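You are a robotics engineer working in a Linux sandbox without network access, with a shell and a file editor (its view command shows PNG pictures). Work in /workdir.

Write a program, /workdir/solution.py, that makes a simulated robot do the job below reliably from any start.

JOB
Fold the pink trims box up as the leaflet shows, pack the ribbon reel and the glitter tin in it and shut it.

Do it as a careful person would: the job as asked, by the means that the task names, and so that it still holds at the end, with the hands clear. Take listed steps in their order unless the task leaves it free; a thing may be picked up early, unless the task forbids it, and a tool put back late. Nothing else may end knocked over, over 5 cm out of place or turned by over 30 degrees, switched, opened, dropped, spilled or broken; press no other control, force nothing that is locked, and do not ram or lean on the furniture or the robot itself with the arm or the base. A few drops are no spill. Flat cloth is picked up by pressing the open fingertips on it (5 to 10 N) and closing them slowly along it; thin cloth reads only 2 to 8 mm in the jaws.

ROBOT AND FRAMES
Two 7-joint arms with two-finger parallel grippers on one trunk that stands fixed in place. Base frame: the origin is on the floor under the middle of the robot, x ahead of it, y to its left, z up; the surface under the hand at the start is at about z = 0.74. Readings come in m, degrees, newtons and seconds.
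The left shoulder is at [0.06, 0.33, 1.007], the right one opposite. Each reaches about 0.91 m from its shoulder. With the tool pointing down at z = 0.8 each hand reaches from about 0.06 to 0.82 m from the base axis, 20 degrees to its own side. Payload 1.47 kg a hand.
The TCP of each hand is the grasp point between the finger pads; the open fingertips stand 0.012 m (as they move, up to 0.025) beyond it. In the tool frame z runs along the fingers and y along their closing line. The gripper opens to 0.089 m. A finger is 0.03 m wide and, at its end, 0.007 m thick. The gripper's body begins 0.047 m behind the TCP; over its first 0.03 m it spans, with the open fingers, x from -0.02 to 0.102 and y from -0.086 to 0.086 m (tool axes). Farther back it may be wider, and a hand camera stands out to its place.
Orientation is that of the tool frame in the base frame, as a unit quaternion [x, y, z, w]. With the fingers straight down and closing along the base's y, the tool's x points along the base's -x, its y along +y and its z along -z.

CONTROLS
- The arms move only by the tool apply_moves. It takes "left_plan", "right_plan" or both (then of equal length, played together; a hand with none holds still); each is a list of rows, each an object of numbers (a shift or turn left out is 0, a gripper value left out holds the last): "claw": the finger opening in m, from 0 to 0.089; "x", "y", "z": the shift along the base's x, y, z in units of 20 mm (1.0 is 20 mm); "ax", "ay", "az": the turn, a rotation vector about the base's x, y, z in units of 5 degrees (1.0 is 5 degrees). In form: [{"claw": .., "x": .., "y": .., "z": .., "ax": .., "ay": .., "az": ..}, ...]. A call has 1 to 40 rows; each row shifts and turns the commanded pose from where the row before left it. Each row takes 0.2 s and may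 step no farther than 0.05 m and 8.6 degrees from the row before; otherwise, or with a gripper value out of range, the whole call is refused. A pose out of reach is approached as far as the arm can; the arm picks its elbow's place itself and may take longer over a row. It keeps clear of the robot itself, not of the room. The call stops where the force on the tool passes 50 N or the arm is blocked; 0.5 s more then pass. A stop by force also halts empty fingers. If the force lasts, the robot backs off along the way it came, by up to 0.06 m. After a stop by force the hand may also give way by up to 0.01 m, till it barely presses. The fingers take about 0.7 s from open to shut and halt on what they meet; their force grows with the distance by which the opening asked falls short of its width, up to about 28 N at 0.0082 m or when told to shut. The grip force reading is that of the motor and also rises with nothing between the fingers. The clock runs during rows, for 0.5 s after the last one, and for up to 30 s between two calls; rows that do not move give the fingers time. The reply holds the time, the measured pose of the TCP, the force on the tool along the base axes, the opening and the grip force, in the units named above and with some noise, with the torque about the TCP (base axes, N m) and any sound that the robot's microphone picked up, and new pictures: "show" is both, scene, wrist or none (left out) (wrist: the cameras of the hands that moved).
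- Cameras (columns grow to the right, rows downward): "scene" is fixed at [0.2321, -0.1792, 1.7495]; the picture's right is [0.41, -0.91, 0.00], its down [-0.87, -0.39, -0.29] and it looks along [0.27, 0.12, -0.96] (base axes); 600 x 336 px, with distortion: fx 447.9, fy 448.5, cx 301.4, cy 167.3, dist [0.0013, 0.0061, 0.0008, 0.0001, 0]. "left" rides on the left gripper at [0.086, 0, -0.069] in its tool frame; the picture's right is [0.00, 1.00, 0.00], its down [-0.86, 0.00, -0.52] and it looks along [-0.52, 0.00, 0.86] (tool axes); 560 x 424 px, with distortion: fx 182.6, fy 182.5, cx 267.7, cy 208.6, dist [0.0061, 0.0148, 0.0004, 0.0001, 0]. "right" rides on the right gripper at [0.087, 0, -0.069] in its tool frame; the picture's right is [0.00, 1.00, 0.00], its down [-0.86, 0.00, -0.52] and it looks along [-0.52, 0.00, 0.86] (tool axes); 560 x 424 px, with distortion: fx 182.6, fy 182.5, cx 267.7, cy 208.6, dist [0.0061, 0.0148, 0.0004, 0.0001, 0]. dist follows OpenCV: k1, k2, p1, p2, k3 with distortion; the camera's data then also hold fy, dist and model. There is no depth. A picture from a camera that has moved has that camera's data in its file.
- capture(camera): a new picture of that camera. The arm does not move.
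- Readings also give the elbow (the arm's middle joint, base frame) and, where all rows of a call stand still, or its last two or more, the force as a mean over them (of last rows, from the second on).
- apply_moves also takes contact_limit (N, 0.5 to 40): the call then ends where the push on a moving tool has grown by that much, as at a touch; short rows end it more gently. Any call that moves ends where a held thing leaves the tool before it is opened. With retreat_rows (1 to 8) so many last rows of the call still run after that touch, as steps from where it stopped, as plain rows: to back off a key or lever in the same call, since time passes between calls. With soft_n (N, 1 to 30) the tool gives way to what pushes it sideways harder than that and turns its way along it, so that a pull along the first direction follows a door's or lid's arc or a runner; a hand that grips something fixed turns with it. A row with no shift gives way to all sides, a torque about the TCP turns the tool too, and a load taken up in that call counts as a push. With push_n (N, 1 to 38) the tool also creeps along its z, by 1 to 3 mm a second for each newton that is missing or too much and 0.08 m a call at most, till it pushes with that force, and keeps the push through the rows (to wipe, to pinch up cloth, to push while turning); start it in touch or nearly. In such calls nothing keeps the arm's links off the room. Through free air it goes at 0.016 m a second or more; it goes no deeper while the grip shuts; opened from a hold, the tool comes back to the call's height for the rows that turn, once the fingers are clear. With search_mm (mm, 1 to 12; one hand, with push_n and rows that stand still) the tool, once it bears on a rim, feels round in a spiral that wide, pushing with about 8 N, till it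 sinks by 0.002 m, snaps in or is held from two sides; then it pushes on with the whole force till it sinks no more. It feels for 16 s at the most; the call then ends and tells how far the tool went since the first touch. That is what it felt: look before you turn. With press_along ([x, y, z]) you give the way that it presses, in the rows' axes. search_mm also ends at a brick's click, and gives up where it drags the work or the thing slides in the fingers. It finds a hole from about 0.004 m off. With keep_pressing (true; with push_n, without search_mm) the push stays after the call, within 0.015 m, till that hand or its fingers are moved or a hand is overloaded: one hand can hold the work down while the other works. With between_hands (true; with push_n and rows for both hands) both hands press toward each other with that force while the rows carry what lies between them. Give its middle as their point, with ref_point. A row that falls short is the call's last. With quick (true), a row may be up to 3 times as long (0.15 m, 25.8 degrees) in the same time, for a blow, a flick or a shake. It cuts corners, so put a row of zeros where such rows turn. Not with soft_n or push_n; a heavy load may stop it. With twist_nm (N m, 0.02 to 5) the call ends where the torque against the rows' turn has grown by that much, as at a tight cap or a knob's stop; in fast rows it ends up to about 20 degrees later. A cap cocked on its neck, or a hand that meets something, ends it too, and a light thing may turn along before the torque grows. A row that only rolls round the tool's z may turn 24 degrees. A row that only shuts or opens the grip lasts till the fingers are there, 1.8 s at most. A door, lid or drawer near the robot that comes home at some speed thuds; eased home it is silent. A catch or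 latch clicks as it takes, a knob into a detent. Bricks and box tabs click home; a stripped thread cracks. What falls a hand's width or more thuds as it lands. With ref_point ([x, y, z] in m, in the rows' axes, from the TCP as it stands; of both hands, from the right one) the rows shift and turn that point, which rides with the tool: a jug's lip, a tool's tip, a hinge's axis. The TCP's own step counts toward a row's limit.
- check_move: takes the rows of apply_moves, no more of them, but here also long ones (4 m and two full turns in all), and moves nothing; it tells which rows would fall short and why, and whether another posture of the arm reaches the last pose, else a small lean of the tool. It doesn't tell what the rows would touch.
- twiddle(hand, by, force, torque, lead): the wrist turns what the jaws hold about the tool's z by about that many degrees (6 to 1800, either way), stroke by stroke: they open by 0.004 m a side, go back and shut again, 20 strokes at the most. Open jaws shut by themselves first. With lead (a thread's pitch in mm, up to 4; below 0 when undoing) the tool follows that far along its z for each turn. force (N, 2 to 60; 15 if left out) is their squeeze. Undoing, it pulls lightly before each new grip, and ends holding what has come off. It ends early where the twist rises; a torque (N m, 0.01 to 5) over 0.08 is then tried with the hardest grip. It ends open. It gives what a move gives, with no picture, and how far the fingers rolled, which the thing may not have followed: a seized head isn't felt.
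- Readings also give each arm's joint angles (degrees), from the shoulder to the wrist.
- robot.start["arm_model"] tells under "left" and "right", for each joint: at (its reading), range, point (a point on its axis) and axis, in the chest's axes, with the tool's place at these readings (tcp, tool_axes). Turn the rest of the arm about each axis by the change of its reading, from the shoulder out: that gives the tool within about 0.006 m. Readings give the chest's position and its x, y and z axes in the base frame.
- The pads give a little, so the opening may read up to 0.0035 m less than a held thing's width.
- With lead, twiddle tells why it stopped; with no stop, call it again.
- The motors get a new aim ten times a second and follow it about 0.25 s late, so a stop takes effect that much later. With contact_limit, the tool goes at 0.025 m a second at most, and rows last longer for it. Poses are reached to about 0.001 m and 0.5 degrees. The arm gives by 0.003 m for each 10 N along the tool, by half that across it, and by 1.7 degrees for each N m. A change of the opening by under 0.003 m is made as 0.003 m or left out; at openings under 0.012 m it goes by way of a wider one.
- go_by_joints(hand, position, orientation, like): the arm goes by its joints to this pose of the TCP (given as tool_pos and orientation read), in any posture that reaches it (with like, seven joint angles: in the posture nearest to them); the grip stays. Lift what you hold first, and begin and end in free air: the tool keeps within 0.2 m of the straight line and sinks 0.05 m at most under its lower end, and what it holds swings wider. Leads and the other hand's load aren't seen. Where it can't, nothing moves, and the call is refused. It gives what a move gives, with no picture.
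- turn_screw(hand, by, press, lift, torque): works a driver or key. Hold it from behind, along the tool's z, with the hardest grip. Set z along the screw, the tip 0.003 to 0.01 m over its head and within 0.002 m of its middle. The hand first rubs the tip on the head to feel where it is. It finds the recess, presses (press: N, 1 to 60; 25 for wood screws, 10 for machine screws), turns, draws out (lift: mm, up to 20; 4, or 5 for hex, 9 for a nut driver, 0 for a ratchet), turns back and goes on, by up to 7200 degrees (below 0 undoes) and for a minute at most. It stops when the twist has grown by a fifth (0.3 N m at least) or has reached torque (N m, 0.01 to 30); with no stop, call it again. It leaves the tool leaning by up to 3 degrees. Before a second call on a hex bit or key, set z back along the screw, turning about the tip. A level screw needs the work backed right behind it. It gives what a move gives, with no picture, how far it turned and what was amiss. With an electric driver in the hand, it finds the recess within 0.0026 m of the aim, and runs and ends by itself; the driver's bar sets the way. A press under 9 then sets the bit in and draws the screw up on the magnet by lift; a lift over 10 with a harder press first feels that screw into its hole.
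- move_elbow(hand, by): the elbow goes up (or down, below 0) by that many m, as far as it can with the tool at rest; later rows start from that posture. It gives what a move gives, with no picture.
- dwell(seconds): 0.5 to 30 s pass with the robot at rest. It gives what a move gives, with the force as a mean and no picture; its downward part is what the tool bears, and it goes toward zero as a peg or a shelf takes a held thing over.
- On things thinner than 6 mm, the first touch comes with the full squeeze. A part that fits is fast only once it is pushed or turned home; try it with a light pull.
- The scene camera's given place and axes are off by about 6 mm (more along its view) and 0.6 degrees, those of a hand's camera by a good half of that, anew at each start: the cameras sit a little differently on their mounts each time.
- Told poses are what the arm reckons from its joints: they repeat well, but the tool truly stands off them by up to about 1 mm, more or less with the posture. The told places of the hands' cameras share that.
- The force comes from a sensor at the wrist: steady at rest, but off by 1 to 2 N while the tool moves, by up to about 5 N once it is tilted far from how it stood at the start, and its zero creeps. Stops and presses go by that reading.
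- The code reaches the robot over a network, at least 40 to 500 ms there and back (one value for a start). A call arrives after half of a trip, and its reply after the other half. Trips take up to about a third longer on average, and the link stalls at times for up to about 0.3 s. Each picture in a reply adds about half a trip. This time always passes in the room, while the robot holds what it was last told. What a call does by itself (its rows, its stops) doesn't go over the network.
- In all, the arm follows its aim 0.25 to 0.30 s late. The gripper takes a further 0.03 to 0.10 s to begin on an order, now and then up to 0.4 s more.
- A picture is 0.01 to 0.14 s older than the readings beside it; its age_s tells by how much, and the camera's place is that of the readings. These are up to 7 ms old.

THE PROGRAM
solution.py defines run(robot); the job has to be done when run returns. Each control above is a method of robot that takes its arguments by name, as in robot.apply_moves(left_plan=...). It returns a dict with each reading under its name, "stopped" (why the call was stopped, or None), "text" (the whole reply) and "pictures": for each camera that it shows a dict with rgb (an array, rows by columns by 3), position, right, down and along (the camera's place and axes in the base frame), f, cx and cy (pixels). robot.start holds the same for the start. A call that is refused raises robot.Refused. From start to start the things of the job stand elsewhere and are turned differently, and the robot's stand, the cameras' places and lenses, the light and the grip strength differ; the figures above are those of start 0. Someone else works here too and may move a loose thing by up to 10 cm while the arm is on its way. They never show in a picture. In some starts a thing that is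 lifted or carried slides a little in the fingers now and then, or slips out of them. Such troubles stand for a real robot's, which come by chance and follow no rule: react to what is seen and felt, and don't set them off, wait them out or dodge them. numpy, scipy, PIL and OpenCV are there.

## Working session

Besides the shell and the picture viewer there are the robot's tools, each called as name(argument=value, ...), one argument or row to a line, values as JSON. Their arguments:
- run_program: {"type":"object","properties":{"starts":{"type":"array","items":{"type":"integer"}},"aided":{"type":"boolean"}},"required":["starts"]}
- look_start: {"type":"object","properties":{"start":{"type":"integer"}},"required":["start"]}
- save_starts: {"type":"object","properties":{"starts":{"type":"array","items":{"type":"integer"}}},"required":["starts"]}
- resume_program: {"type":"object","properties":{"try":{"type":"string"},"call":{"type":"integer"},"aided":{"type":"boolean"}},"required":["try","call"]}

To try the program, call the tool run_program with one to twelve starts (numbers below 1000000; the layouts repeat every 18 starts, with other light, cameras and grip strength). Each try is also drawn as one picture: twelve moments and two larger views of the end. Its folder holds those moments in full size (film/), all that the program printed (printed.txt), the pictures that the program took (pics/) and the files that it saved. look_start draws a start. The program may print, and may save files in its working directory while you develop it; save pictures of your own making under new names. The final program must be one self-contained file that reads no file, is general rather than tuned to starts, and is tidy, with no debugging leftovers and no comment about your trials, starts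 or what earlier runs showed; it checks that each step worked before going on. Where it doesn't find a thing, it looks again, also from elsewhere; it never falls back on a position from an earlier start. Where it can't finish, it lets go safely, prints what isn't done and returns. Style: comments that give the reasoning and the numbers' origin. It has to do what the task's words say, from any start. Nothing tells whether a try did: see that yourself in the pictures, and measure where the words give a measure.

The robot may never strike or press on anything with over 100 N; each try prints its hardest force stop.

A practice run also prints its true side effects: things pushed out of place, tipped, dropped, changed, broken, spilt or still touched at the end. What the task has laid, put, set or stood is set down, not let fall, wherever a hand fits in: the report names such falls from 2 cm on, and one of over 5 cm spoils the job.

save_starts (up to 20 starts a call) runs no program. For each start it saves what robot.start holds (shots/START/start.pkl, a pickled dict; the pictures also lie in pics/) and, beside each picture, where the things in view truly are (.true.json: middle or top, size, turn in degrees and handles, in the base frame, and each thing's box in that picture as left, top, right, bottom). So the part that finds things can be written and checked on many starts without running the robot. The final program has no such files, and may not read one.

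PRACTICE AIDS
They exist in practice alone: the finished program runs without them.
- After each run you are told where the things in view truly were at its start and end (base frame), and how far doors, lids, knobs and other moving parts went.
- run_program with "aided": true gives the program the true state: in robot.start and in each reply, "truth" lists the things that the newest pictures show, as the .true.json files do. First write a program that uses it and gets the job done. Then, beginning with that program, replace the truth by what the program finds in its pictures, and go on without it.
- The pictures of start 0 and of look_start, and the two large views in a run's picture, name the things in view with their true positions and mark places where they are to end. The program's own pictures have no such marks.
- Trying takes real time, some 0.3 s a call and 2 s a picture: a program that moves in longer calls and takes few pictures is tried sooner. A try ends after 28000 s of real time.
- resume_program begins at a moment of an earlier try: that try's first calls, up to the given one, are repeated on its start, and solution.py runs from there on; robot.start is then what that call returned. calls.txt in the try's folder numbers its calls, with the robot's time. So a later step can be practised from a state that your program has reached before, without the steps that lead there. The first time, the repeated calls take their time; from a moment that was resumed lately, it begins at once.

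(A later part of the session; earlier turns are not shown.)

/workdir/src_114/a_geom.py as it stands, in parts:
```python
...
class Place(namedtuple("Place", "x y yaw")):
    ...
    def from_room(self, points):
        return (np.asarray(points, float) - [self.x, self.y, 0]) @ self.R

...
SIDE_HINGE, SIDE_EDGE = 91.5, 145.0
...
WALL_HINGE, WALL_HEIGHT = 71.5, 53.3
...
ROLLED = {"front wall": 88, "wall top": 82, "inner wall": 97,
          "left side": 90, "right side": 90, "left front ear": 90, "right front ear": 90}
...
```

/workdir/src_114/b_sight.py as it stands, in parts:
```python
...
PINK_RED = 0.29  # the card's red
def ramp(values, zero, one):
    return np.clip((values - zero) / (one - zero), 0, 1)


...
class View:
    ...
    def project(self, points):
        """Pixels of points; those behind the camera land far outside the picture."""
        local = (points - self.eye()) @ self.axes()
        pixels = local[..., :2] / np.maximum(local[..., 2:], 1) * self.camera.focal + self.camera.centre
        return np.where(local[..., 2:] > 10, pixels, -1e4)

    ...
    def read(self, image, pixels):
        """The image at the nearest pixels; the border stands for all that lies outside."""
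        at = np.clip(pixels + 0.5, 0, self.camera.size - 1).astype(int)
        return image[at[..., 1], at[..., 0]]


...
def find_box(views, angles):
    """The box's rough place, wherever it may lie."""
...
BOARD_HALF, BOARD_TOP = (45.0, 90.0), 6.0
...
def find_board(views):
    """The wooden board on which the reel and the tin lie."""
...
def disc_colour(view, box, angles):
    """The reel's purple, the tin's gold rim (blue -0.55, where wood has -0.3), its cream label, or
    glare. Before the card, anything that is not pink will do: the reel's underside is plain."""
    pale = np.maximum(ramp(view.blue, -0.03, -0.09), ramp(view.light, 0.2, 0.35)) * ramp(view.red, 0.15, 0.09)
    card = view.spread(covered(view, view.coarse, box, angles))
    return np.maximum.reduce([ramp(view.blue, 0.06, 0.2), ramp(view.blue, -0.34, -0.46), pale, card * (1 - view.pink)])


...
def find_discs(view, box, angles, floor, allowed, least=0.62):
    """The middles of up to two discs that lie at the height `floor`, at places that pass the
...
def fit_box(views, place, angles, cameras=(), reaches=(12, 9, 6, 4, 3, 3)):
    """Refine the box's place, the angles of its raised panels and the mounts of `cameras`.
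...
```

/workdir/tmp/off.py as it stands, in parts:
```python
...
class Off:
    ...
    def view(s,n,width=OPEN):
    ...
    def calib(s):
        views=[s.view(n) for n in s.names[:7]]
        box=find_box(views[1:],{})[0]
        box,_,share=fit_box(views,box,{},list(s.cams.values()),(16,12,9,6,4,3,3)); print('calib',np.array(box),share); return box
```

View /workdir/m.png

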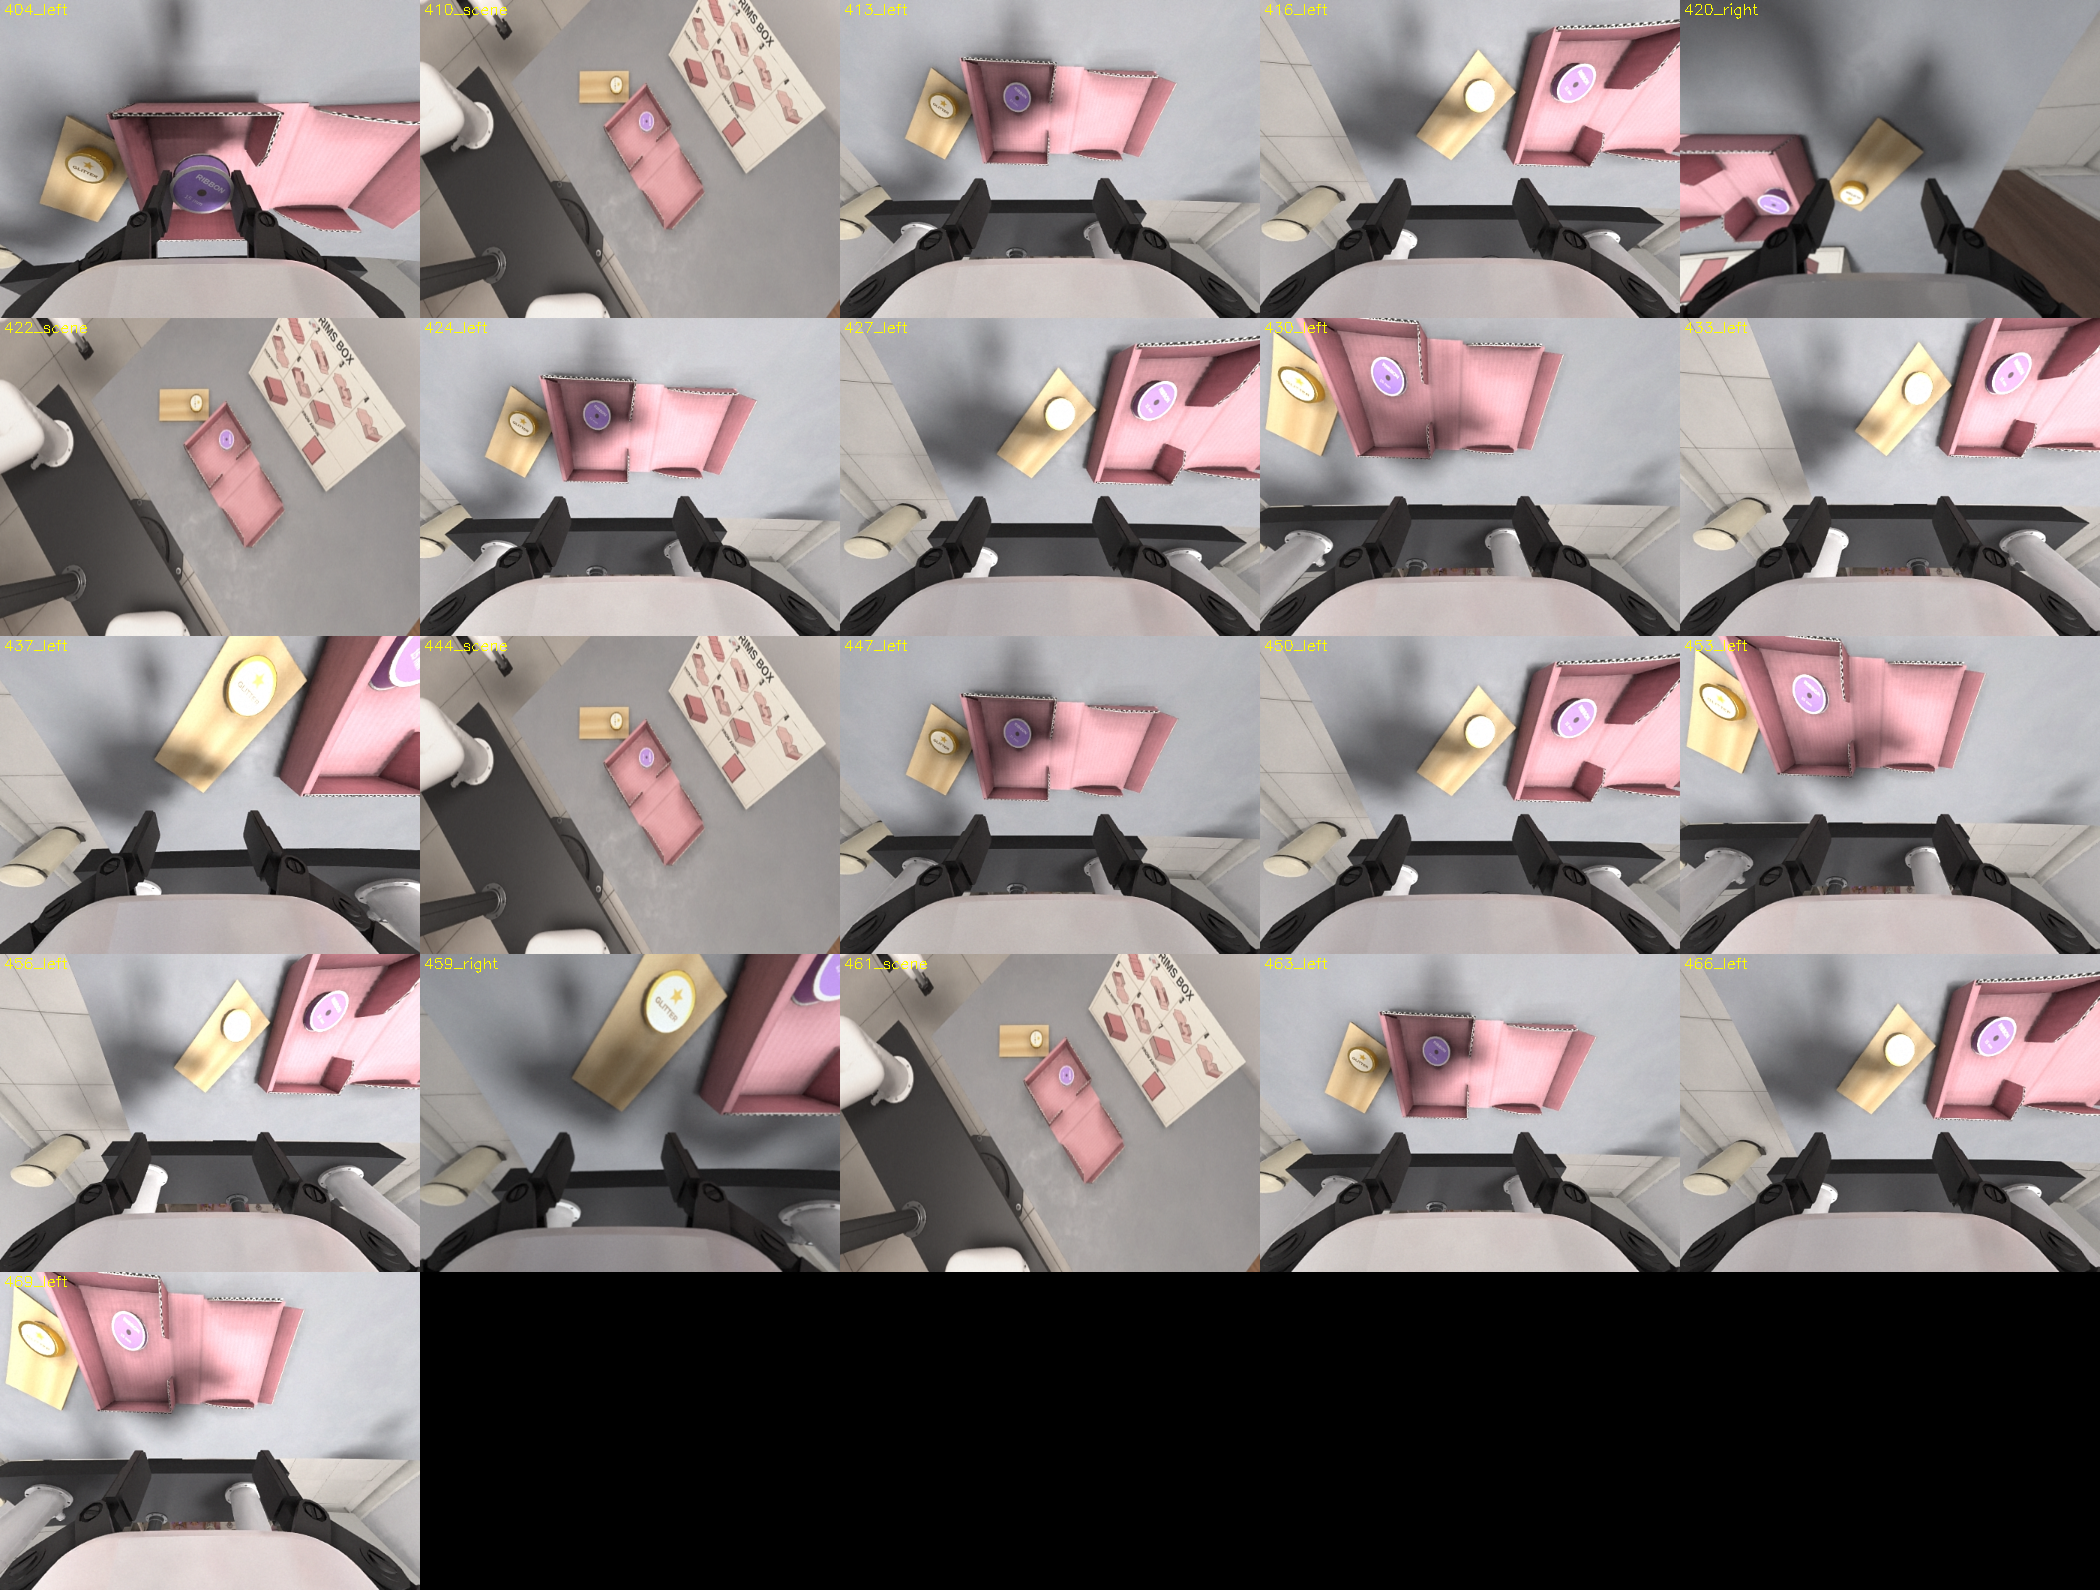

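```bash
cd /workdir; sed -n 1,247p src/b_sight.py
```

```text
from b_arm import *

# ---------------------------------------------------------------------------------------
# Pictures. Colours are taken as logarithms relative to the grey table, which rids them of
# the camera's cast and of shadows: "red" is log(R/G), "blue" is log(B/G), "light" is log G.

PINK_RED = 0.29  # the card's red


def ramp(values, zero, one):
    return np.clip((values - zero) / (one - zero), 0, 1)


class Camera:
    """What stays the same in all pictures of a camera: its lens, its colour cast, and how it
    sits on its mount (a shift in mm and a turn in degrees, both in its own axes)."""

    def __init__(self, name, picture):
        self.mount = np.zeros(6)
        self.doubt = np.repeat([7.0, 0.6] if name == "scene" else [3.5, 0.35], 3)
        self.focal = np.array([picture["f"], picture.get("fy", picture["f"])])
        self.centre = np.array([picture["cx"], picture["cy"]])
        self.size = np.array(picture["rgb"].shape[1::-1])
        lens = np.array([[self.focal[0], 0, self.centre[0]], [0, self.focal[1], self.centre[1]], [0, 0, 1]])
        self.maps = cv2.initUndistortRectifyMap(lens, np.array(picture.get("dist", np.zeros(5)), float),
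                                                None, lens, tuple(self.size.tolist()), cv2.CV_32FC1)
        self.grey = None


class View:
    def __init__(self, camera, picture, balls):
        self.camera = camera
        self.told = (np.array(picture["position"]) * 1000 - TABLE * Z,
                     Rotation.from_matrix(np.column_stack(
                         [picture[axis] for axis in ("right", "down", "along")])).as_matrix())
        rgb = cv2.remap(np.asarray(picture["rgb"], np.float32), *camera.maps, cv2.INTER_LINEAR,
                        borderMode=cv2.BORDER_REPLICATE)
        rgb = cv2.GaussianBlur(rgb, (0, 0), 0.7)
        logs = np.log(rgb + 4)
        colour = np.dstack([logs[..., 0] - logs[..., 1], logs[..., 2] - logs[..., 1], logs[..., 1]])

        # On every fourth pixel: is the robot in the way, and is the working area behind it?
        self.coarse = np.dstack(np.meshgrid(*(np.arange(1.5, size, 4) for size in camera.size)))
        eye, rays = self.eye(), self.rays(self.coarse)
        apart = np.linalg.norm(balls[:, :3] - eye, axis=1)
        balls, apart = (values[apart > balls[:, 3] + 25] for values in (balls, apart))
        free = (rays @ (balls[:, :3] - eye).T < np.sqrt(apart ** 2 - (balls[:, 3] + 5) ** 2)).all(-1)
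        self.free = self.spread(free)
        self.free &= (np.abs(np.dstack(camera.maps) - camera.size / 2 + 0.5) < camera.size / 2 - 2).all(-1)
        self.free[[0, -1]] = self.free[:, [0, -1]] = False
        spots = eye - rays * (eye[2] / np.minimum(rays[..., 2:], -1e-3))
        ahead = free & (np.abs(spots[..., :2] - [520, -100]) < [250, 480]).all(-1)
        samples = colour[2::4, 2::4][ahead]
        if camera.grey is None:
            camera.grey = commonest_grey(samples)
        self.red, self.blue, self.light = (colour - camera.grey).transpose(2, 0, 1)
        lit = ramp(self.light, -2.0, -1.5)  # the colour of black things is only noise
        # In a bright picture the card's red is cut off at 255. White paper has its green cut off too.
        red = np.maximum(self.red, PINK_RED * ramp(rgb[..., 0], 244, 253) * ramp(rgb[..., 1], 254, 250))
        self.pink = (lit * ramp(red - 0.8 * np.abs(self.blue - 0.02), 0, PINK_RED - 0.02)).astype(np.float32)

    def spread(self, mask):
        """A mask on every fourth pixel, brought to the picture's size."""
        return cv2.resize(mask.astype(np.uint8), tuple(self.camera.size.tolist()), interpolation=cv2.INTER_NEAREST) > 0

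    def eye(self):
        return self.told[0] + self.told[1] @ self.camera.mount[:3]

    def axes(self):
        return self.told[1] @ Rotation.from_rotvec(self.camera.mount[3:], degrees=True).as_matrix()

    def project(self, points):
        """Pixels of points; those behind the camera land far outside the picture."""
        local = (points - self.eye()) @ self.axes()
        pixels = local[..., :2] / np.maximum(local[..., 2:], 1) * self.camera.focal + self.camera.centre
        return np.where(local[..., 2:] > 10, pixels, -1e4)

    def rays(self, pixels):
        flat = (pixels - self.camera.centre) / self.camera.focal
        rays = np.concatenate([flat, np.ones_like(flat[..., :1])], -1) @ self.axes().T
        return rays / np.linalg.norm(rays, axis=-1, keepdims=True)

    def read(self, image, pixels):
        """The image at the nearest pixels; the border stands for all that lies outside."""
        at = np.clip(pixels + 0.5, 0, self.camera.size - 1).astype(int)
        return image[at[..., 1], at[..., 0]]


def commonest_grey(colours):
    """The table's colour: the commonest one, with a handicap on red so that the card never wins."""
    colours = colours[colours[:, 2] > np.log(50)]
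    counts, *edges = np.histogram2d(colours[:, 0], colours[:, 1], 80, [(-0.4, 0.4)] * 2)
    counts = cv2.GaussianBlur(counts, (0, 0), 1.5) * np.exp(-edges[0][1:, None] / 0.15)
    peak = [edge[i] + 0.005 for edge, i in zip(edges, np.unravel_index(counts.argmax(), counts.shape))]
    return np.median(colours[(np.abs(colours[:, :2] - peak) < 0.03).all(1)], 0)


# ---------------------------------------------------------------------------------------
# Finding things: a thing is where points on it have its colour and points round it do not.

def hunt(views, colour, inside, outside, xs, ys, yaws, allowed=None):
    """The best place on a grid (of those that pass the test `allowed`), refined by halving
    the steps, and its score (-1 to 1)."""
    points = np.vstack([inside, outside])
    weights = np.concatenate([np.full(len(part), sign * 0.5 / len(part))
                              for part, sign in ((inside, 1), (outside, -1))])
    images = [np.where(view.free, 2 * colour(view) - 1, 0).astype(np.float32) for view in views]

    def scores(places):
        result = []
        for part in np.array_split(places, len(places) // 2000 + 1):
            c, s = cos(part[:, 2:]), sin(part[:, 2:])
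            spots = np.dstack([part[:, :1] + c * points[:, 0] - s * points[:, 1],
                               part[:, 1:2] + s * points[:, 0] + c * points[:, 1],
                               np.tile(points[:, 2], (len(part), 1))])
            total, seen = 0, 0
            for view, image in zip(views, images):
                pixels = view.project(spots)
                total = total + view.read(image, pixels) @ weights
                seen = seen + view.read(view.free, pixels) @ np.abs(weights)
            # Views that show nothing of a place neither count for it nor against it.
            result.append(total / np.maximum(seen, 0.8))
        return np.concatenate(result)

    places = np.array(list(product(xs, ys, yaws)), float)
    if allowed:
        places = places[allowed(places * [1, 1, 0])]
        if not len(places):
            return None, -1
    step = np.array([axis[1] - axis[0] if len(axis) > 1 else 0 for axis in (xs, ys, yaws)], float)
    around = np.array(list(product((0, -1, 1), repeat=3)))
    for _ in range(5):
        step /= 2
        best = places[np.argsort(-scores(places))[:24]]
        places = np.unique((best[:, None] + around * step).reshape(-1, 3), axis=0)
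    final = scores(places)
    near = np.abs(places - places[final.argmax()]).max(1) < 15
    return Place(*places[near & (final >= final.max() - 0.005)].mean(0)), final.max()


def rectangle(half_x, half_y, spacing, z=0.0):
    rim = along_outline([(-half_x, -half_y), (half_x, -half_y), (half_x, half_y), (-half_x, half_y)], spacing)
    return np.column_stack([rim, np.full(len(rim), z)])


def ring(radius, z, count=16):
    return np.array([radius * heading(angle) + z * Z for angle in np.arange(count) * 360 / count])


def panel_chart():
    """The flat blank at one pixel a mm, each panel drawn with its number."""
    chart = np.zeros((640, 320), np.uint8)
    for number, panel in enumerate(PANELS.values(), 1):
        cv2.fillPoly(chart, [np.round((np.array(panel.outline) + [160, 320]) * 16).astype(np.int32)],
                     number, shift=4)
    return chart


CHART = panel_chart()


def chart_at(points):
    at = np.clip(points[..., :2] + [160.5, 320.5], 0, [319, 639]).astype(int)
    return CHART[at[..., 1], at[..., 0]]


def covered(view, pixels, place, angles):
    """Which of the pixels are pink, if the box lies and is folded so: those where the nearest
    card shows its face, for its cut edges are not pink."""
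    eye, rays = place.from_room(view.eye()), view.rays(pixels) @ place.R
    pink, nearest = np.zeros(pixels.shape[:-1], bool), np.full(pixels.shape[:-1], np.inf)
    groups = {}
    for number, (R, shift) in enumerate(fold(angles).values(), 1):
        groups.setdefault(id(R), (R, shift, []))[2].append(number)
    for R, shift, numbers in groups.values():
        origin, directions = (eye - shift) @ R, rays @ R
        face = CARD * (origin[2] > CARD / 2)
        for depth in np.linspace(0, CARD, 4):
            way = (depth - origin[2]) / (directions[..., 2] + 1e-9)
            hit = (way > 0) & (way < nearest) & np.isin(chart_at(origin + way[..., None] * directions), numbers)
            pink[hit], nearest[hit] = depth == face, way[hit]
    return pink


def find_box(views, angles):
    """The box's rough place, wherever it may lie."""
    grid = np.array([(u, v, CARD) for u in range(-132, 133, 24) for v in range(-175, 300, 26)], float)
    frames = [None, *fold(angles).values()]
    inside = np.array([frames[number][0] @ point + frames[number][1]
                       for point, number in zip(grid, chart_at(grid)) if number])
    around = np.array([(u, v, 0) for u in range(-180, 181, 15) for v in range(-215, 340, 15)], float)
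    rim = card_points(angles)
    gap = gaps(around[:, None], 0, np.vstack([rim, inside]) * [1, 1, 0], 0)
    outside = around[(gap > 20) & (gap < 35)]
    return hunt(views, lambda view: view.pink, inside[::2], outside[::2],
                np.arange(200, 860, 30), np.arange(-550, 400, 30), np.arange(0, 360, 12))


LEAFLET_RISE, LEAFLET_HALF = np.array([193.0, 0, 265]), 210.0
BOARD_HALF, BOARD_TOP = (45.0, 90.0), 6.0
# The reel is 52 mm across and 18 high, the tin 48 and 17. Glare can turn either top white,
# so both are looked for as one kind of disc.
DISC_WIDTH, DISC_HEIGHT = 50.0, 18.0


def find_leaflet(views):
    """The middle of the leaflet's foot; its x points away from the robot. The paper is lighter
    and yellower than the table. Pink, which is both on it and before it, counts for neither."""
    def paper(view):
        return 0.5 * view.pink + (1 - view.pink) * ramp(view.light - 2.5 * view.blue, 0.15, 0.45)

    def border(margin):
        edge = LEAFLET_HALF + margin
        foot = [(-margin, y, 0) if margin > 0 else -margin * unit(LEAFLET_RISE) + y * V
                for y in np.linspace(-edge, edge, 14)]
        return np.array(foot + [t * LEAFLET_RISE + y * V for t in np.linspace(0.1, 0.6, 6) for y in (-edge, edge)])

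    return hunt(views, paper, np.vstack([border(-8), border(-25)]), np.vstack([border(8), border(25)]),
                np.arange(480, 1000, 18), np.arange(-520, 400, 24), np.arange(-28, 29, 7))


def find_board(views):
    """The wooden board on which the reel and the tin lie."""
    x, y = BOARD_HALF
    return hunt(views, lambda view: ramp(np.abs(view.blue), 0.06, 0.18),
                np.vstack([rectangle(x - m, y - m, 30, BOARD_TOP) for m in (5, 16)]),
                np.vstack([rectangle(x + m, y + m, 40) for m in (7, 18)]),
                np.arange(200, 860, 16), np.arange(-600, 560, 16), np.arange(0, 180, 18))


def disc_colour(view, box, angles):
    """The reel's purple, the tin's gold rim (blue -0.55, where wood has -0.3), its cream label, or
    glare. Before the card, anything that is not pink will do: the reel's underside is plain."""
    pale = np.maximum(ramp(view.blue, -0.03, -0.09), ramp(view.light, 0.2, 0.35)) * ramp(view.red, 0.15, 0.09)
    card = view.spread(covered(view, view.coarse, box, angles))
    return np.maximum.reduce([ramp(view.blue, 0.06, 0.2), ramp(view.blue, -0.34, -0.46), pale, card * (1 - view.pink)])


def centred(view, spot, z):
    """A disc's side draws the colour search off by some mm. Its top is a pattern of circles,
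    so the true middle is where rings round it differ most from their neighbours."""
    spots = spot + np.array(list(product(range(-12, 13), range(-12, 13), [0])))
    pixels = view.project(spots[:, None, None] + np.array([ring(radius, z, 24) for radius in range(12, 31, 2)]))
    means = np.dstack([view.read(image, pixels).mean(2) for image in (view.red, view.blue, view.light)])
    return spots[((means[:, 2:] - means[:, :-2]) ** 2).sum((1, 2)).argmax()]
```

```bash
cd /workdir/tmp; cat > o558.py <<'E'
from off import *
import b_sight
o=Off('116_start558',558); box=o.calib()
A={**ROLLED,'left back ear':93,'right back ear':93,'left lid wing':95,'right lid wing':95,'lid flap':77}
vs=[o.view('410_scene'),o.view('413_left')]
box=find_box(vs,A)[0]; box,A,share=fit_box(vs,box,A); print(np.array(box),share)
print('board',find_board(vs))
inb=lambda p:(np.abs(box.from_room(p)[:, :2]) < [SIDE_HINGE - 15, WALL_HINGE - 15]).all(1)
b_sight.DISCLOG=lambda p,s:print('   ',np.round(np.array(p)),round(s,2))
ims=[]
for n in ['410_scene','413_left','416_left','427_left','430_left','433_left','437_left','459_right']:
    v=o.view(n); print(n, 'grey',v.camera.grey.round(2)); spots=find_discs(v,box,A,BOARD_TOP,lambda p:~inb(p))
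    print(n,[s[:2].round() for s in spots])
    c=disc_colour(v,box,A)
    im=np.hstack([v.rgb[...,::-1],np.dstack([(c*255).astype(np.uint8)]*3)]); im=cv2.resize(im,(1000,378))
    ims.append(im)
    px=v.project(np.array([513,87,23.])).astype(int); print('  tin',v.rgb[px[1],px[0]], v.red[px[1],px[0]],v.blue[px[1],px[0]],v.light[px[1],px[0]])
cv2.imwrite('../m.png',np.vstack([np.hstack(ims[i:i+2]) for i in range(0,len(ims),2)]))
E
time python o558.py
```

```text
calib [ 536.  -192.1  167.6] 0.9888178913738019
[491.  -55.8 177.8] 0.9347826086956522
board (Place(x=np.float64(475.8529411764706), y=np.float64(118.0), yaw=np.float64(49.66544117647059)), np.float64(0.9840035038068891))
410_scene grey [ 0.  -0.   5.1]
    [508.  82.   0.] 0.76
    [799. -96.   0.] 0.47
410_scene [array([511.,  85.])]
  tin [248 238 213] 0.012628078 -0.113296986 0.39587831
413_left grey [-0.   0.   5.3]
    [514.  84.   0.] 0.87
    [ 293. -246.    0.] 0.33
413_left [array([512.,  86.])]
  tin [211 196 169] 0.08537531 -0.19524622 -0.01428175
416_left grey [-0.   0.   5.3]
    [418. 138.   0.] 0.69
    [542.  88.   0.] 0.56
416_left [array([414., 139.])]
  tin [255 255 255] 0.003715992 -0.022020817 0.2566223
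427_left grey [-0.   0.   5.3]
    [418. 137.   0.] 0.61
    [418. 137.   0.] 0.61
427_left []
  tin [255 255 255] 0.0026044846 -0.022582054 0.25829268
430_left grey [-0.   0.   5.3]
    [510.  73.   0.] 0.59
    [510.  73.   0.] 0.59
430_left []
  tin [255 255 255] 0.0037212372 -0.09605265 0.256711
433_left grey [-0.   0.   5.3]
    [414. 140.   0.] 0.68
    [540.  89.   0.] 0.56
433_left [array([412., 141.])]
  tin [255 255 255] 0.004064083 -0.023159504 0.25547838
437_left grey [-0.   0.   5.3]
    [459. 106.   0.] 0.59
    [459. 106.   0.] 0.59
437_left []
  tin [255 255 255] 0.0015602112 -0.021687984 0.2555523
459_right grey [-0.   0.   5.1]
    [513.  84.   0.] 0.81
    [318.  54.   0.] 0.4
459_right [array([511.,  87.])]
  tin [239 246 242] -0.013673067 -0.043414593 0.4573884
real	0m5.245s
user	0m4.618s
sys	0m0.303s
```

View /workdir/m.png

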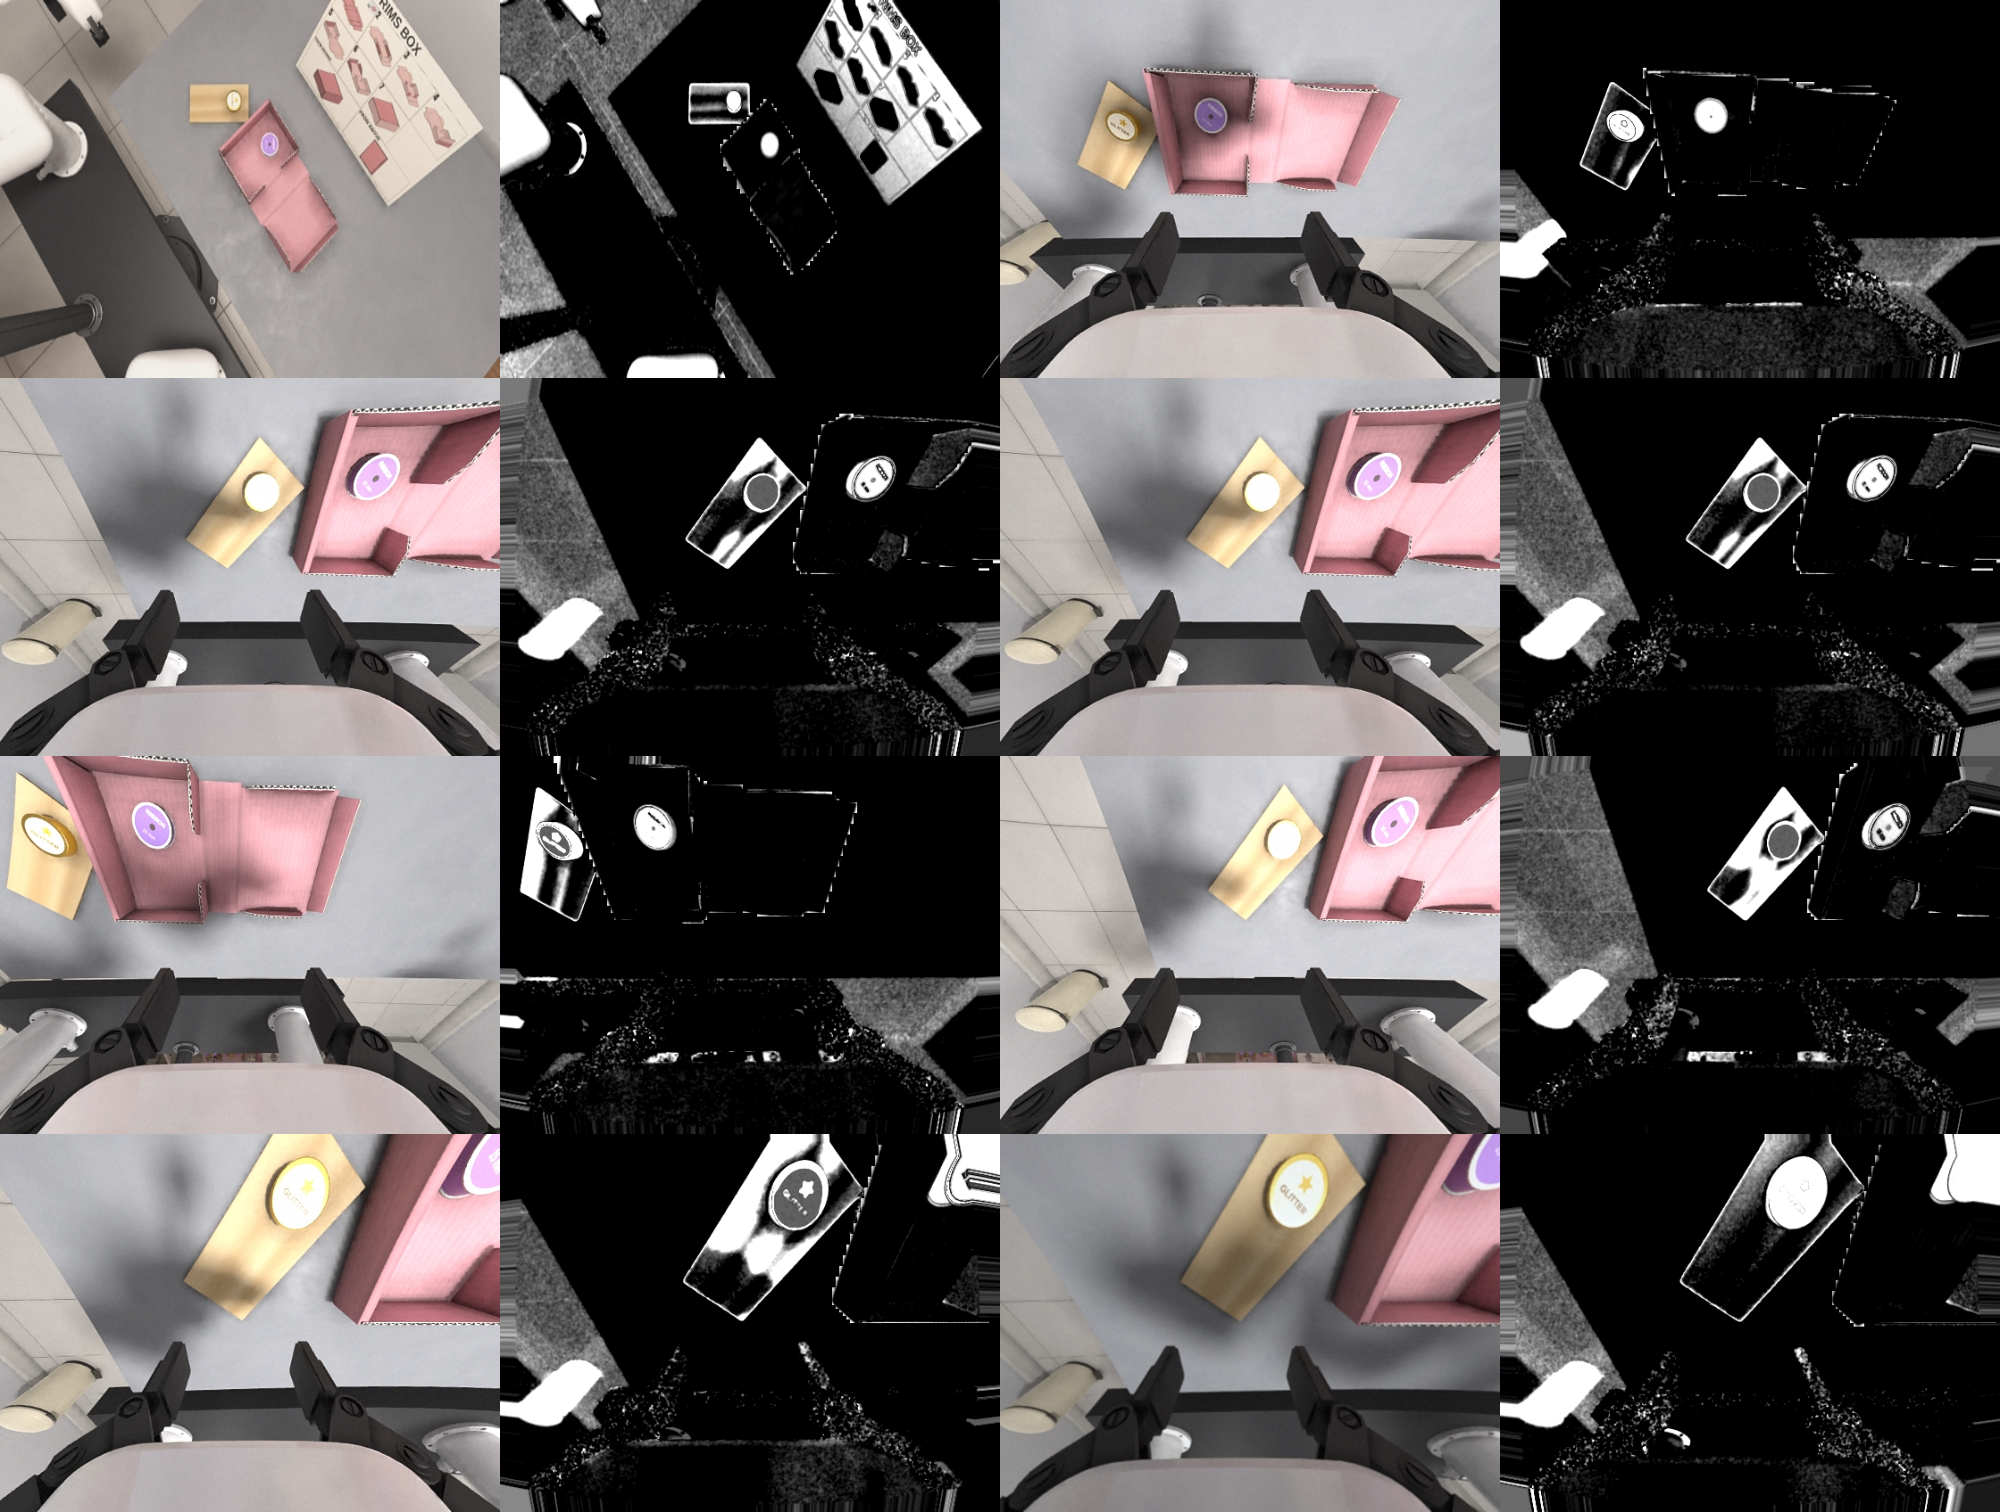

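save_starts(
  starts=[540,541,542,543,544,545,546,547,548,549,550,551,553,554,555,556,559,560,561,533],
)

```text
shots/540: start.pkl, pics/000_scene.true.json, pics/000_right.true.json, pics/000_left.true.json
shots/541: start.pkl, pics/000_scene.true.json, pics/000_right.true.json, pics/000_left.true.json
shots/542: start.pkl, pics/000_scene.true.json, pics/000_right.true.json, pics/000_left.true.json
shots/543: start.pkl, pics/000_scene.true.json, pics/000_right.true.json, pics/000_left.true.json
shots/544: start.pkl, pics/000_scene.true.json, pics/000_right.true.json, pics/000_left.true.json
shots/545: start.pkl, pics/000_scene.true.json, pics/000_right.true.json, pics/000_left.true.json
shots/546: start.pkl, pics/000_scene.true.json, pics/000_right.true.json, pics/000_left.true.json
shots/547: start.pkl, pics/000_scene.true.json, pics/000_right.true.json, pics/000_left.true.json
shots/548: start.pkl, pics/000_scene.true.json, pics/000_right.true.json, pics/000_left.true.json
shots/549: start.pkl, pics/000_scene.true.json, pics/000_right.true.json, pics/000_left.true.json
shots/550: start.pkl, pics/000_scene.true.json, pics/000_right.true.json, pics/000_left.true.json
shots/551: start.pkl, pics/000_scene.true.json, pics/000_right.true.json, pics/000_left.true.json
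shots/553: start.pkl, pics/000_scene.true.json, pics/000_right.true.json, pics/000_left.true.json
shots/554: start.pkl, pics/000_scene.true.json, pics/000_right.true.json, pics/000_left.true.json
shots/555: start.pkl, pics/000_scene.true.json, pics/000_right.true.json, pics/000_left.true.json
shots/556: start.pkl, pics/000_scene.true.json, pics/000_right.true.json, pics/000_left.true.json
shots/559: start.pkl, pics/000_scene.true.json, pics/000_right.true.json, pics/000_left.true.json
shots/560: start.pkl, pics/000_scene.true.json, pics/000_right.true.json, pics/000_left.true.json
shots/561: start.pkl, pics/000_scene.true.json, pics/000_right.true.json, pics/000_left.true.json
shots/533: start.pkl, pics/000_scene.true.json, pics/000_right.true.json, pics/000_left.true.json
```

```bash
cd /workdir; nproc; cp -r src src_114_keep; python - <<'E'
import re
p='src/b_sight.py'; s=open(p).read()
old='''        red = np.maximum(self.red, PINK_RED * ramp(rgb[..., 0], 244, 253) * ramp(rgb[..., 1], 254, 250))
'''
new='''        self.cut_off = ramp(rgb, 244, 253)
        red = np.maximum(self.red, PINK_RED * self.cut_off[..., 0] * ramp(rgb[..., 1], 254, 250))
'''
assert old in s; s=s.replace(old,new)
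old='''    pale = np.maximum(ramp(view.blue, -0.03, -0.09), ramp(view.light, 0.2, 0.35)) * ramp(view.red, 0.15, 0.09)
'''
new='''    pale = np.maximum.reduce([ramp(view.blue, -0.03, -0.09), ramp(view.light, 0.2, 0.35), view.cut_off.min(-1)])
    # The wood is redder than the label (blue -0.11); where its red is cut off, it is still yellower.
    pale *= ramp(view.red, 0.15, 0.09) * (1 - view.cut_off[..., 0] * ramp(view.blue, -0.14, -0.2))
'''
assert old in s; s=s.replace(old,new)
open(p,'w').write(s)
E
cd tmp; head -20 seen.py; python o558.py; cat ../shots/558/pics/000_scene.true.json | head -60
```

```text
2
import sys; sys.path.insert(0,'/workdir/src')
from g_job import *
import b_sight,glob
from dat import mont
def load(f):
    d=pickle.load(open(f,'rb')); cams={}; VS=[]
    for v in d['views']:
        p=dict(v['pic']); p['rgb']=cv2.imdecode(p['png'],1)
        if v['cam'] not in cams:
            c=cams[v['cam']]=Camera(v['cam'],p); c.mount,c.grey=d['cams'][v['cam']]
        w=View(cams[v['cam']],p,v['balls']); w.rgb=p['rgb']; w.truth=v['truth']; w.name=v['cam']; VS.append(w)
    d['VS']=VS; d['T']=tdict(*[v.truth for v in VS]); d['B']=tplace(d['T']); d['box']=d['box'] and Place(*d['box'])
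    return d
def overlay(w,box,angles,reach=3,k=2):
    im=cv2.remap(w.rgb,*w.camera.maps,cv2.INTER_LINEAR); im[~w.free]=im[~w.free]//2+np.uint8([0,0,90])
    im=cv2.resize(im,None,fx=k,fy=k,interpolation=cv2.INTER_CUBIC)
    pts,pan,nor,mis=outline_edges(w,box,angles,reach)
    for p,n,m in zip(w.project(folded(pts,pan,box,angles)),nor,mis):
        c=(0,0,255) if np.isnan(m) else (0,200,0) if abs(m)<1.5 else (255,255,0)
        cv2.circle(im,tuple(((p+0.5)*k).astype(int).tolist()),2,c,-1)
calib [ 536.  -192.1  167.6] 0.9888178913738019
[491.  -55.8 177.8] 0.9347826086956522
board (Place(x=np.float64(475.8529411764706), y=np.float64(118.0), yaw=np.float64(49.66544117647059)), np.float64(0.9840035038068891))
410_scene grey [ 0.  -0.   5.1]
    [508.  82.   0.] 0.76
    [799. -96.   0.] 0.47
410_scene [array([511.,  85.])]
  tin [248 238 213] 0.012628078 -0.113296986 0.39587831
413_left grey [-0.   0.   5.3]
    [514.  84.   0.] 0.87
    [ 294. -246.    0.] 0.33
413_left [array([512.,  86.])]
  tin [211 196 169] 0.08537531 -0.19524622 -0.01428175
416_left grey [-0.   0.   5.3]
    [511.  89.   0.] 0.9
    [306.  -5.   0.] 0.35
416_left [array([511.,  86.])]
  tin [255 255 255] 0.003715992 -0.022020817 0.2566223
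427_left grey [-0.   0.   5.3]
    [514.  87.   0.] 0.89
    [306.  -3.   0.] 0.35
427_left [array([512.,  86.])]
  tin [255 255 255] 0.0026044846 -0.022582054 0.25829268
430_left grey [-0.   0.   5.3]
    [510.  85.   0.] 0.83
    [242. -33.   0.] 0.31
430_left [array([512.,  86.])]
  tin [255 255 255] 0.0037212372 -0.09605265 0.256711
433_left grey [-0.   0.   5.3]
    [511.  89.   0.] 0.96
    [235.  11.   0.] 0.33
433_left [array([511.,  87.])]
  tin [255 255 255] 0.004064083 -0.023159504 0.25547838
437_left grey [-0.   0.   5.3]
    [513.  90.   0.] 0.95
    [320.  50.   0.] 0.4
437_left [array([511.,  88.])]
  tin [255 255 255] 0.0015602112 -0.021687984 0.2555523
459_right grey [-0.   0.   5.1]
    [513.  84.   0.] 0.81
    [318.  54.   0.] 0.4
459_right [array([511.,  87.])]
  tin [239 246 242] -0.013673067 -0.043414593 0.4573884
{"time_s": 0.0, "things": [{"name": "pink trims box", "centre": [0.537, -0.191, 0.741], "size": [0.183, 0.143, 0.003], "yaw": 168.0, "tilt": 0, "foot_top_z": [0.74, 0.743], "box": [314, 126, 407, 211]}, {"name": "ribbon reel", "centre": [0.443, 0.145, 0.755], "size": [0.052, 0.052, 0.018], "yaw": -130.0, "tilt": 0, "foot_top_z": [0.746, 0.764], "box": [234, 79, 256, 101]}, {"name": "pink trims box inside", "top": [0.536, -0.193, 0.743], "size": [0.156, 0.106], "yaw": 168.0}, {"name": "glitter tin", "centre": [0.512, 0.087, 0.754], "size": [0.048, 0.048, 0.017], "yaw": -130.0, "tilt": 0, "foot_top_z": [0.746, 0.763], "box": [270, 80, 290, 100]}, {"name": "pink trims box back wall", "centre": [0.516, -0.287, 0.741], "moves": "turns", "axis": [-0.98, 0.21, 0.0], "pivot": [0.521, -0.261, 0.741], "now": -0.0, "shut_open": [90.0, 0.0], "box": [342, 176, 412, 231]}, {"name": "pink trims box lid", "centre": [0.496, -0.378, 0.741], "moves": "turns",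 "axis": [-0.98, 0.21, 0.0], "pivot": [0.51, -0.313, 0.741], "now": 0.0, "shut_open": [90.0, 0.0], "box": [354, 216, 382, 242]}, {"name": "pink trims box right back ear", "centre": [0.401, -0.261, 0.741], "handles": [[0.4, -0.284, 0.741]], "moves": "turns", "axis": [-0.98, 0.21, 0.0], "pivot": [0.406, -0.233, 0.741], "now": 0.0, "shut_open": [90.0, 0.0], "box": [323, 211, 353, 240]}, {"name": "pink trims box right lid wing", "centre": [0.391, -0.358, 0.741], "handles": [[0.371, -0.367, 0.741]], "moves": "turns", "axis": [0.21, 0.98, 0.0], "pivot": [0.411, -0.36, 0.741], "now": 0.0, "shut_open": [90.0, 0.0], "box": [350, 233, 372, 280]}, {"name": "pink trims box right side", "centre": [0.421, -0.166, 0.741], "moves": "turns", "axis": [0.21, 0.98, 0.0], "pivot": [0.447, -0.172, 0.741], "now": -0.0, "shut_open": [90.0, 0.0], "box": [297, 161, 341, 220]}, {"name": "pink trims box lid flap", "centre": [0.477, -0.465, 0.741], "handles": [[0.474, -0.479, 0.741]], "moves": "turns", "axis": [-0.98, 0.21, 0.0], "pivot": [0.482, -0.443, 0.741], "now": 0.0, "shut_open": [90.0, 0.0], "box": [391, 287, 403, 294]}, {"name": "pink trims box left lid wing", "centre": [0.6, -0.404, 0.741], "handles": [[0.614, -0.42, 0.741]], "moves": "turns", "axis": [-0.21, -0.98, 0.0], "pivot": [0.581, -0.397, 0.741], "now": 0.0, "shut_open": [90.0, 0.0]}, {"name": "pink trims box left back ear", "centre": [0.631, -0.312, 0.741], "handles": [[0.616, -0.332, 0.741]], "moves": "turns", "axis": [-0.98, 0.21, 0.0], "pivot": [0.638, -0.283, 0.741], "now": 0.0, "shut_open": [90.0, 0.0], "box": [408, 166, 429, 182]}, {"name": "pink trims box left side", "centre": [0.652, -0.216, 0.741], "moves": "turns", "axis": [-0.21, -0.98, 0.0], "pivot": [0.626, -0.211, 0.741], "now": -0.0, "shut_open": [90.0, 0.0], "box":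 [379, 118, 425, 175]}, {"name": "pink trims box front wall", "centre": [0.558, -0.095, 0.741], "moves": "turns", "axis": [0.98, -0.21, 0.0], "pivot": [0.552, -0.121, 0.741], "now": -0.0, "shut_open": [90.0, 0.0], "box": [304, 108, 379, 159]}, {"name": "ribbon board", "centre": [0.477, 0.116, 0.743], "size": [0.09, 0.18, 0.006], "yaw": -130.0, "tilt": 0, "foot_top_z": [0.74, 0.746], "box": [227, 75, 299, 109]}, {"name": "pink trims box right front ear", "centre": [0.442, -0.071, 0.741], "handles": [[0.451, -0.05, 0.741]], "moves": "turns", "axis": [0.98, -0.21, 0.0], "pivot": [0.435, -0.099, 0.741], "now": -0.0, "shut_open": [90.0, 0.0], "box": [289, 141, 314, 171]}]}
```

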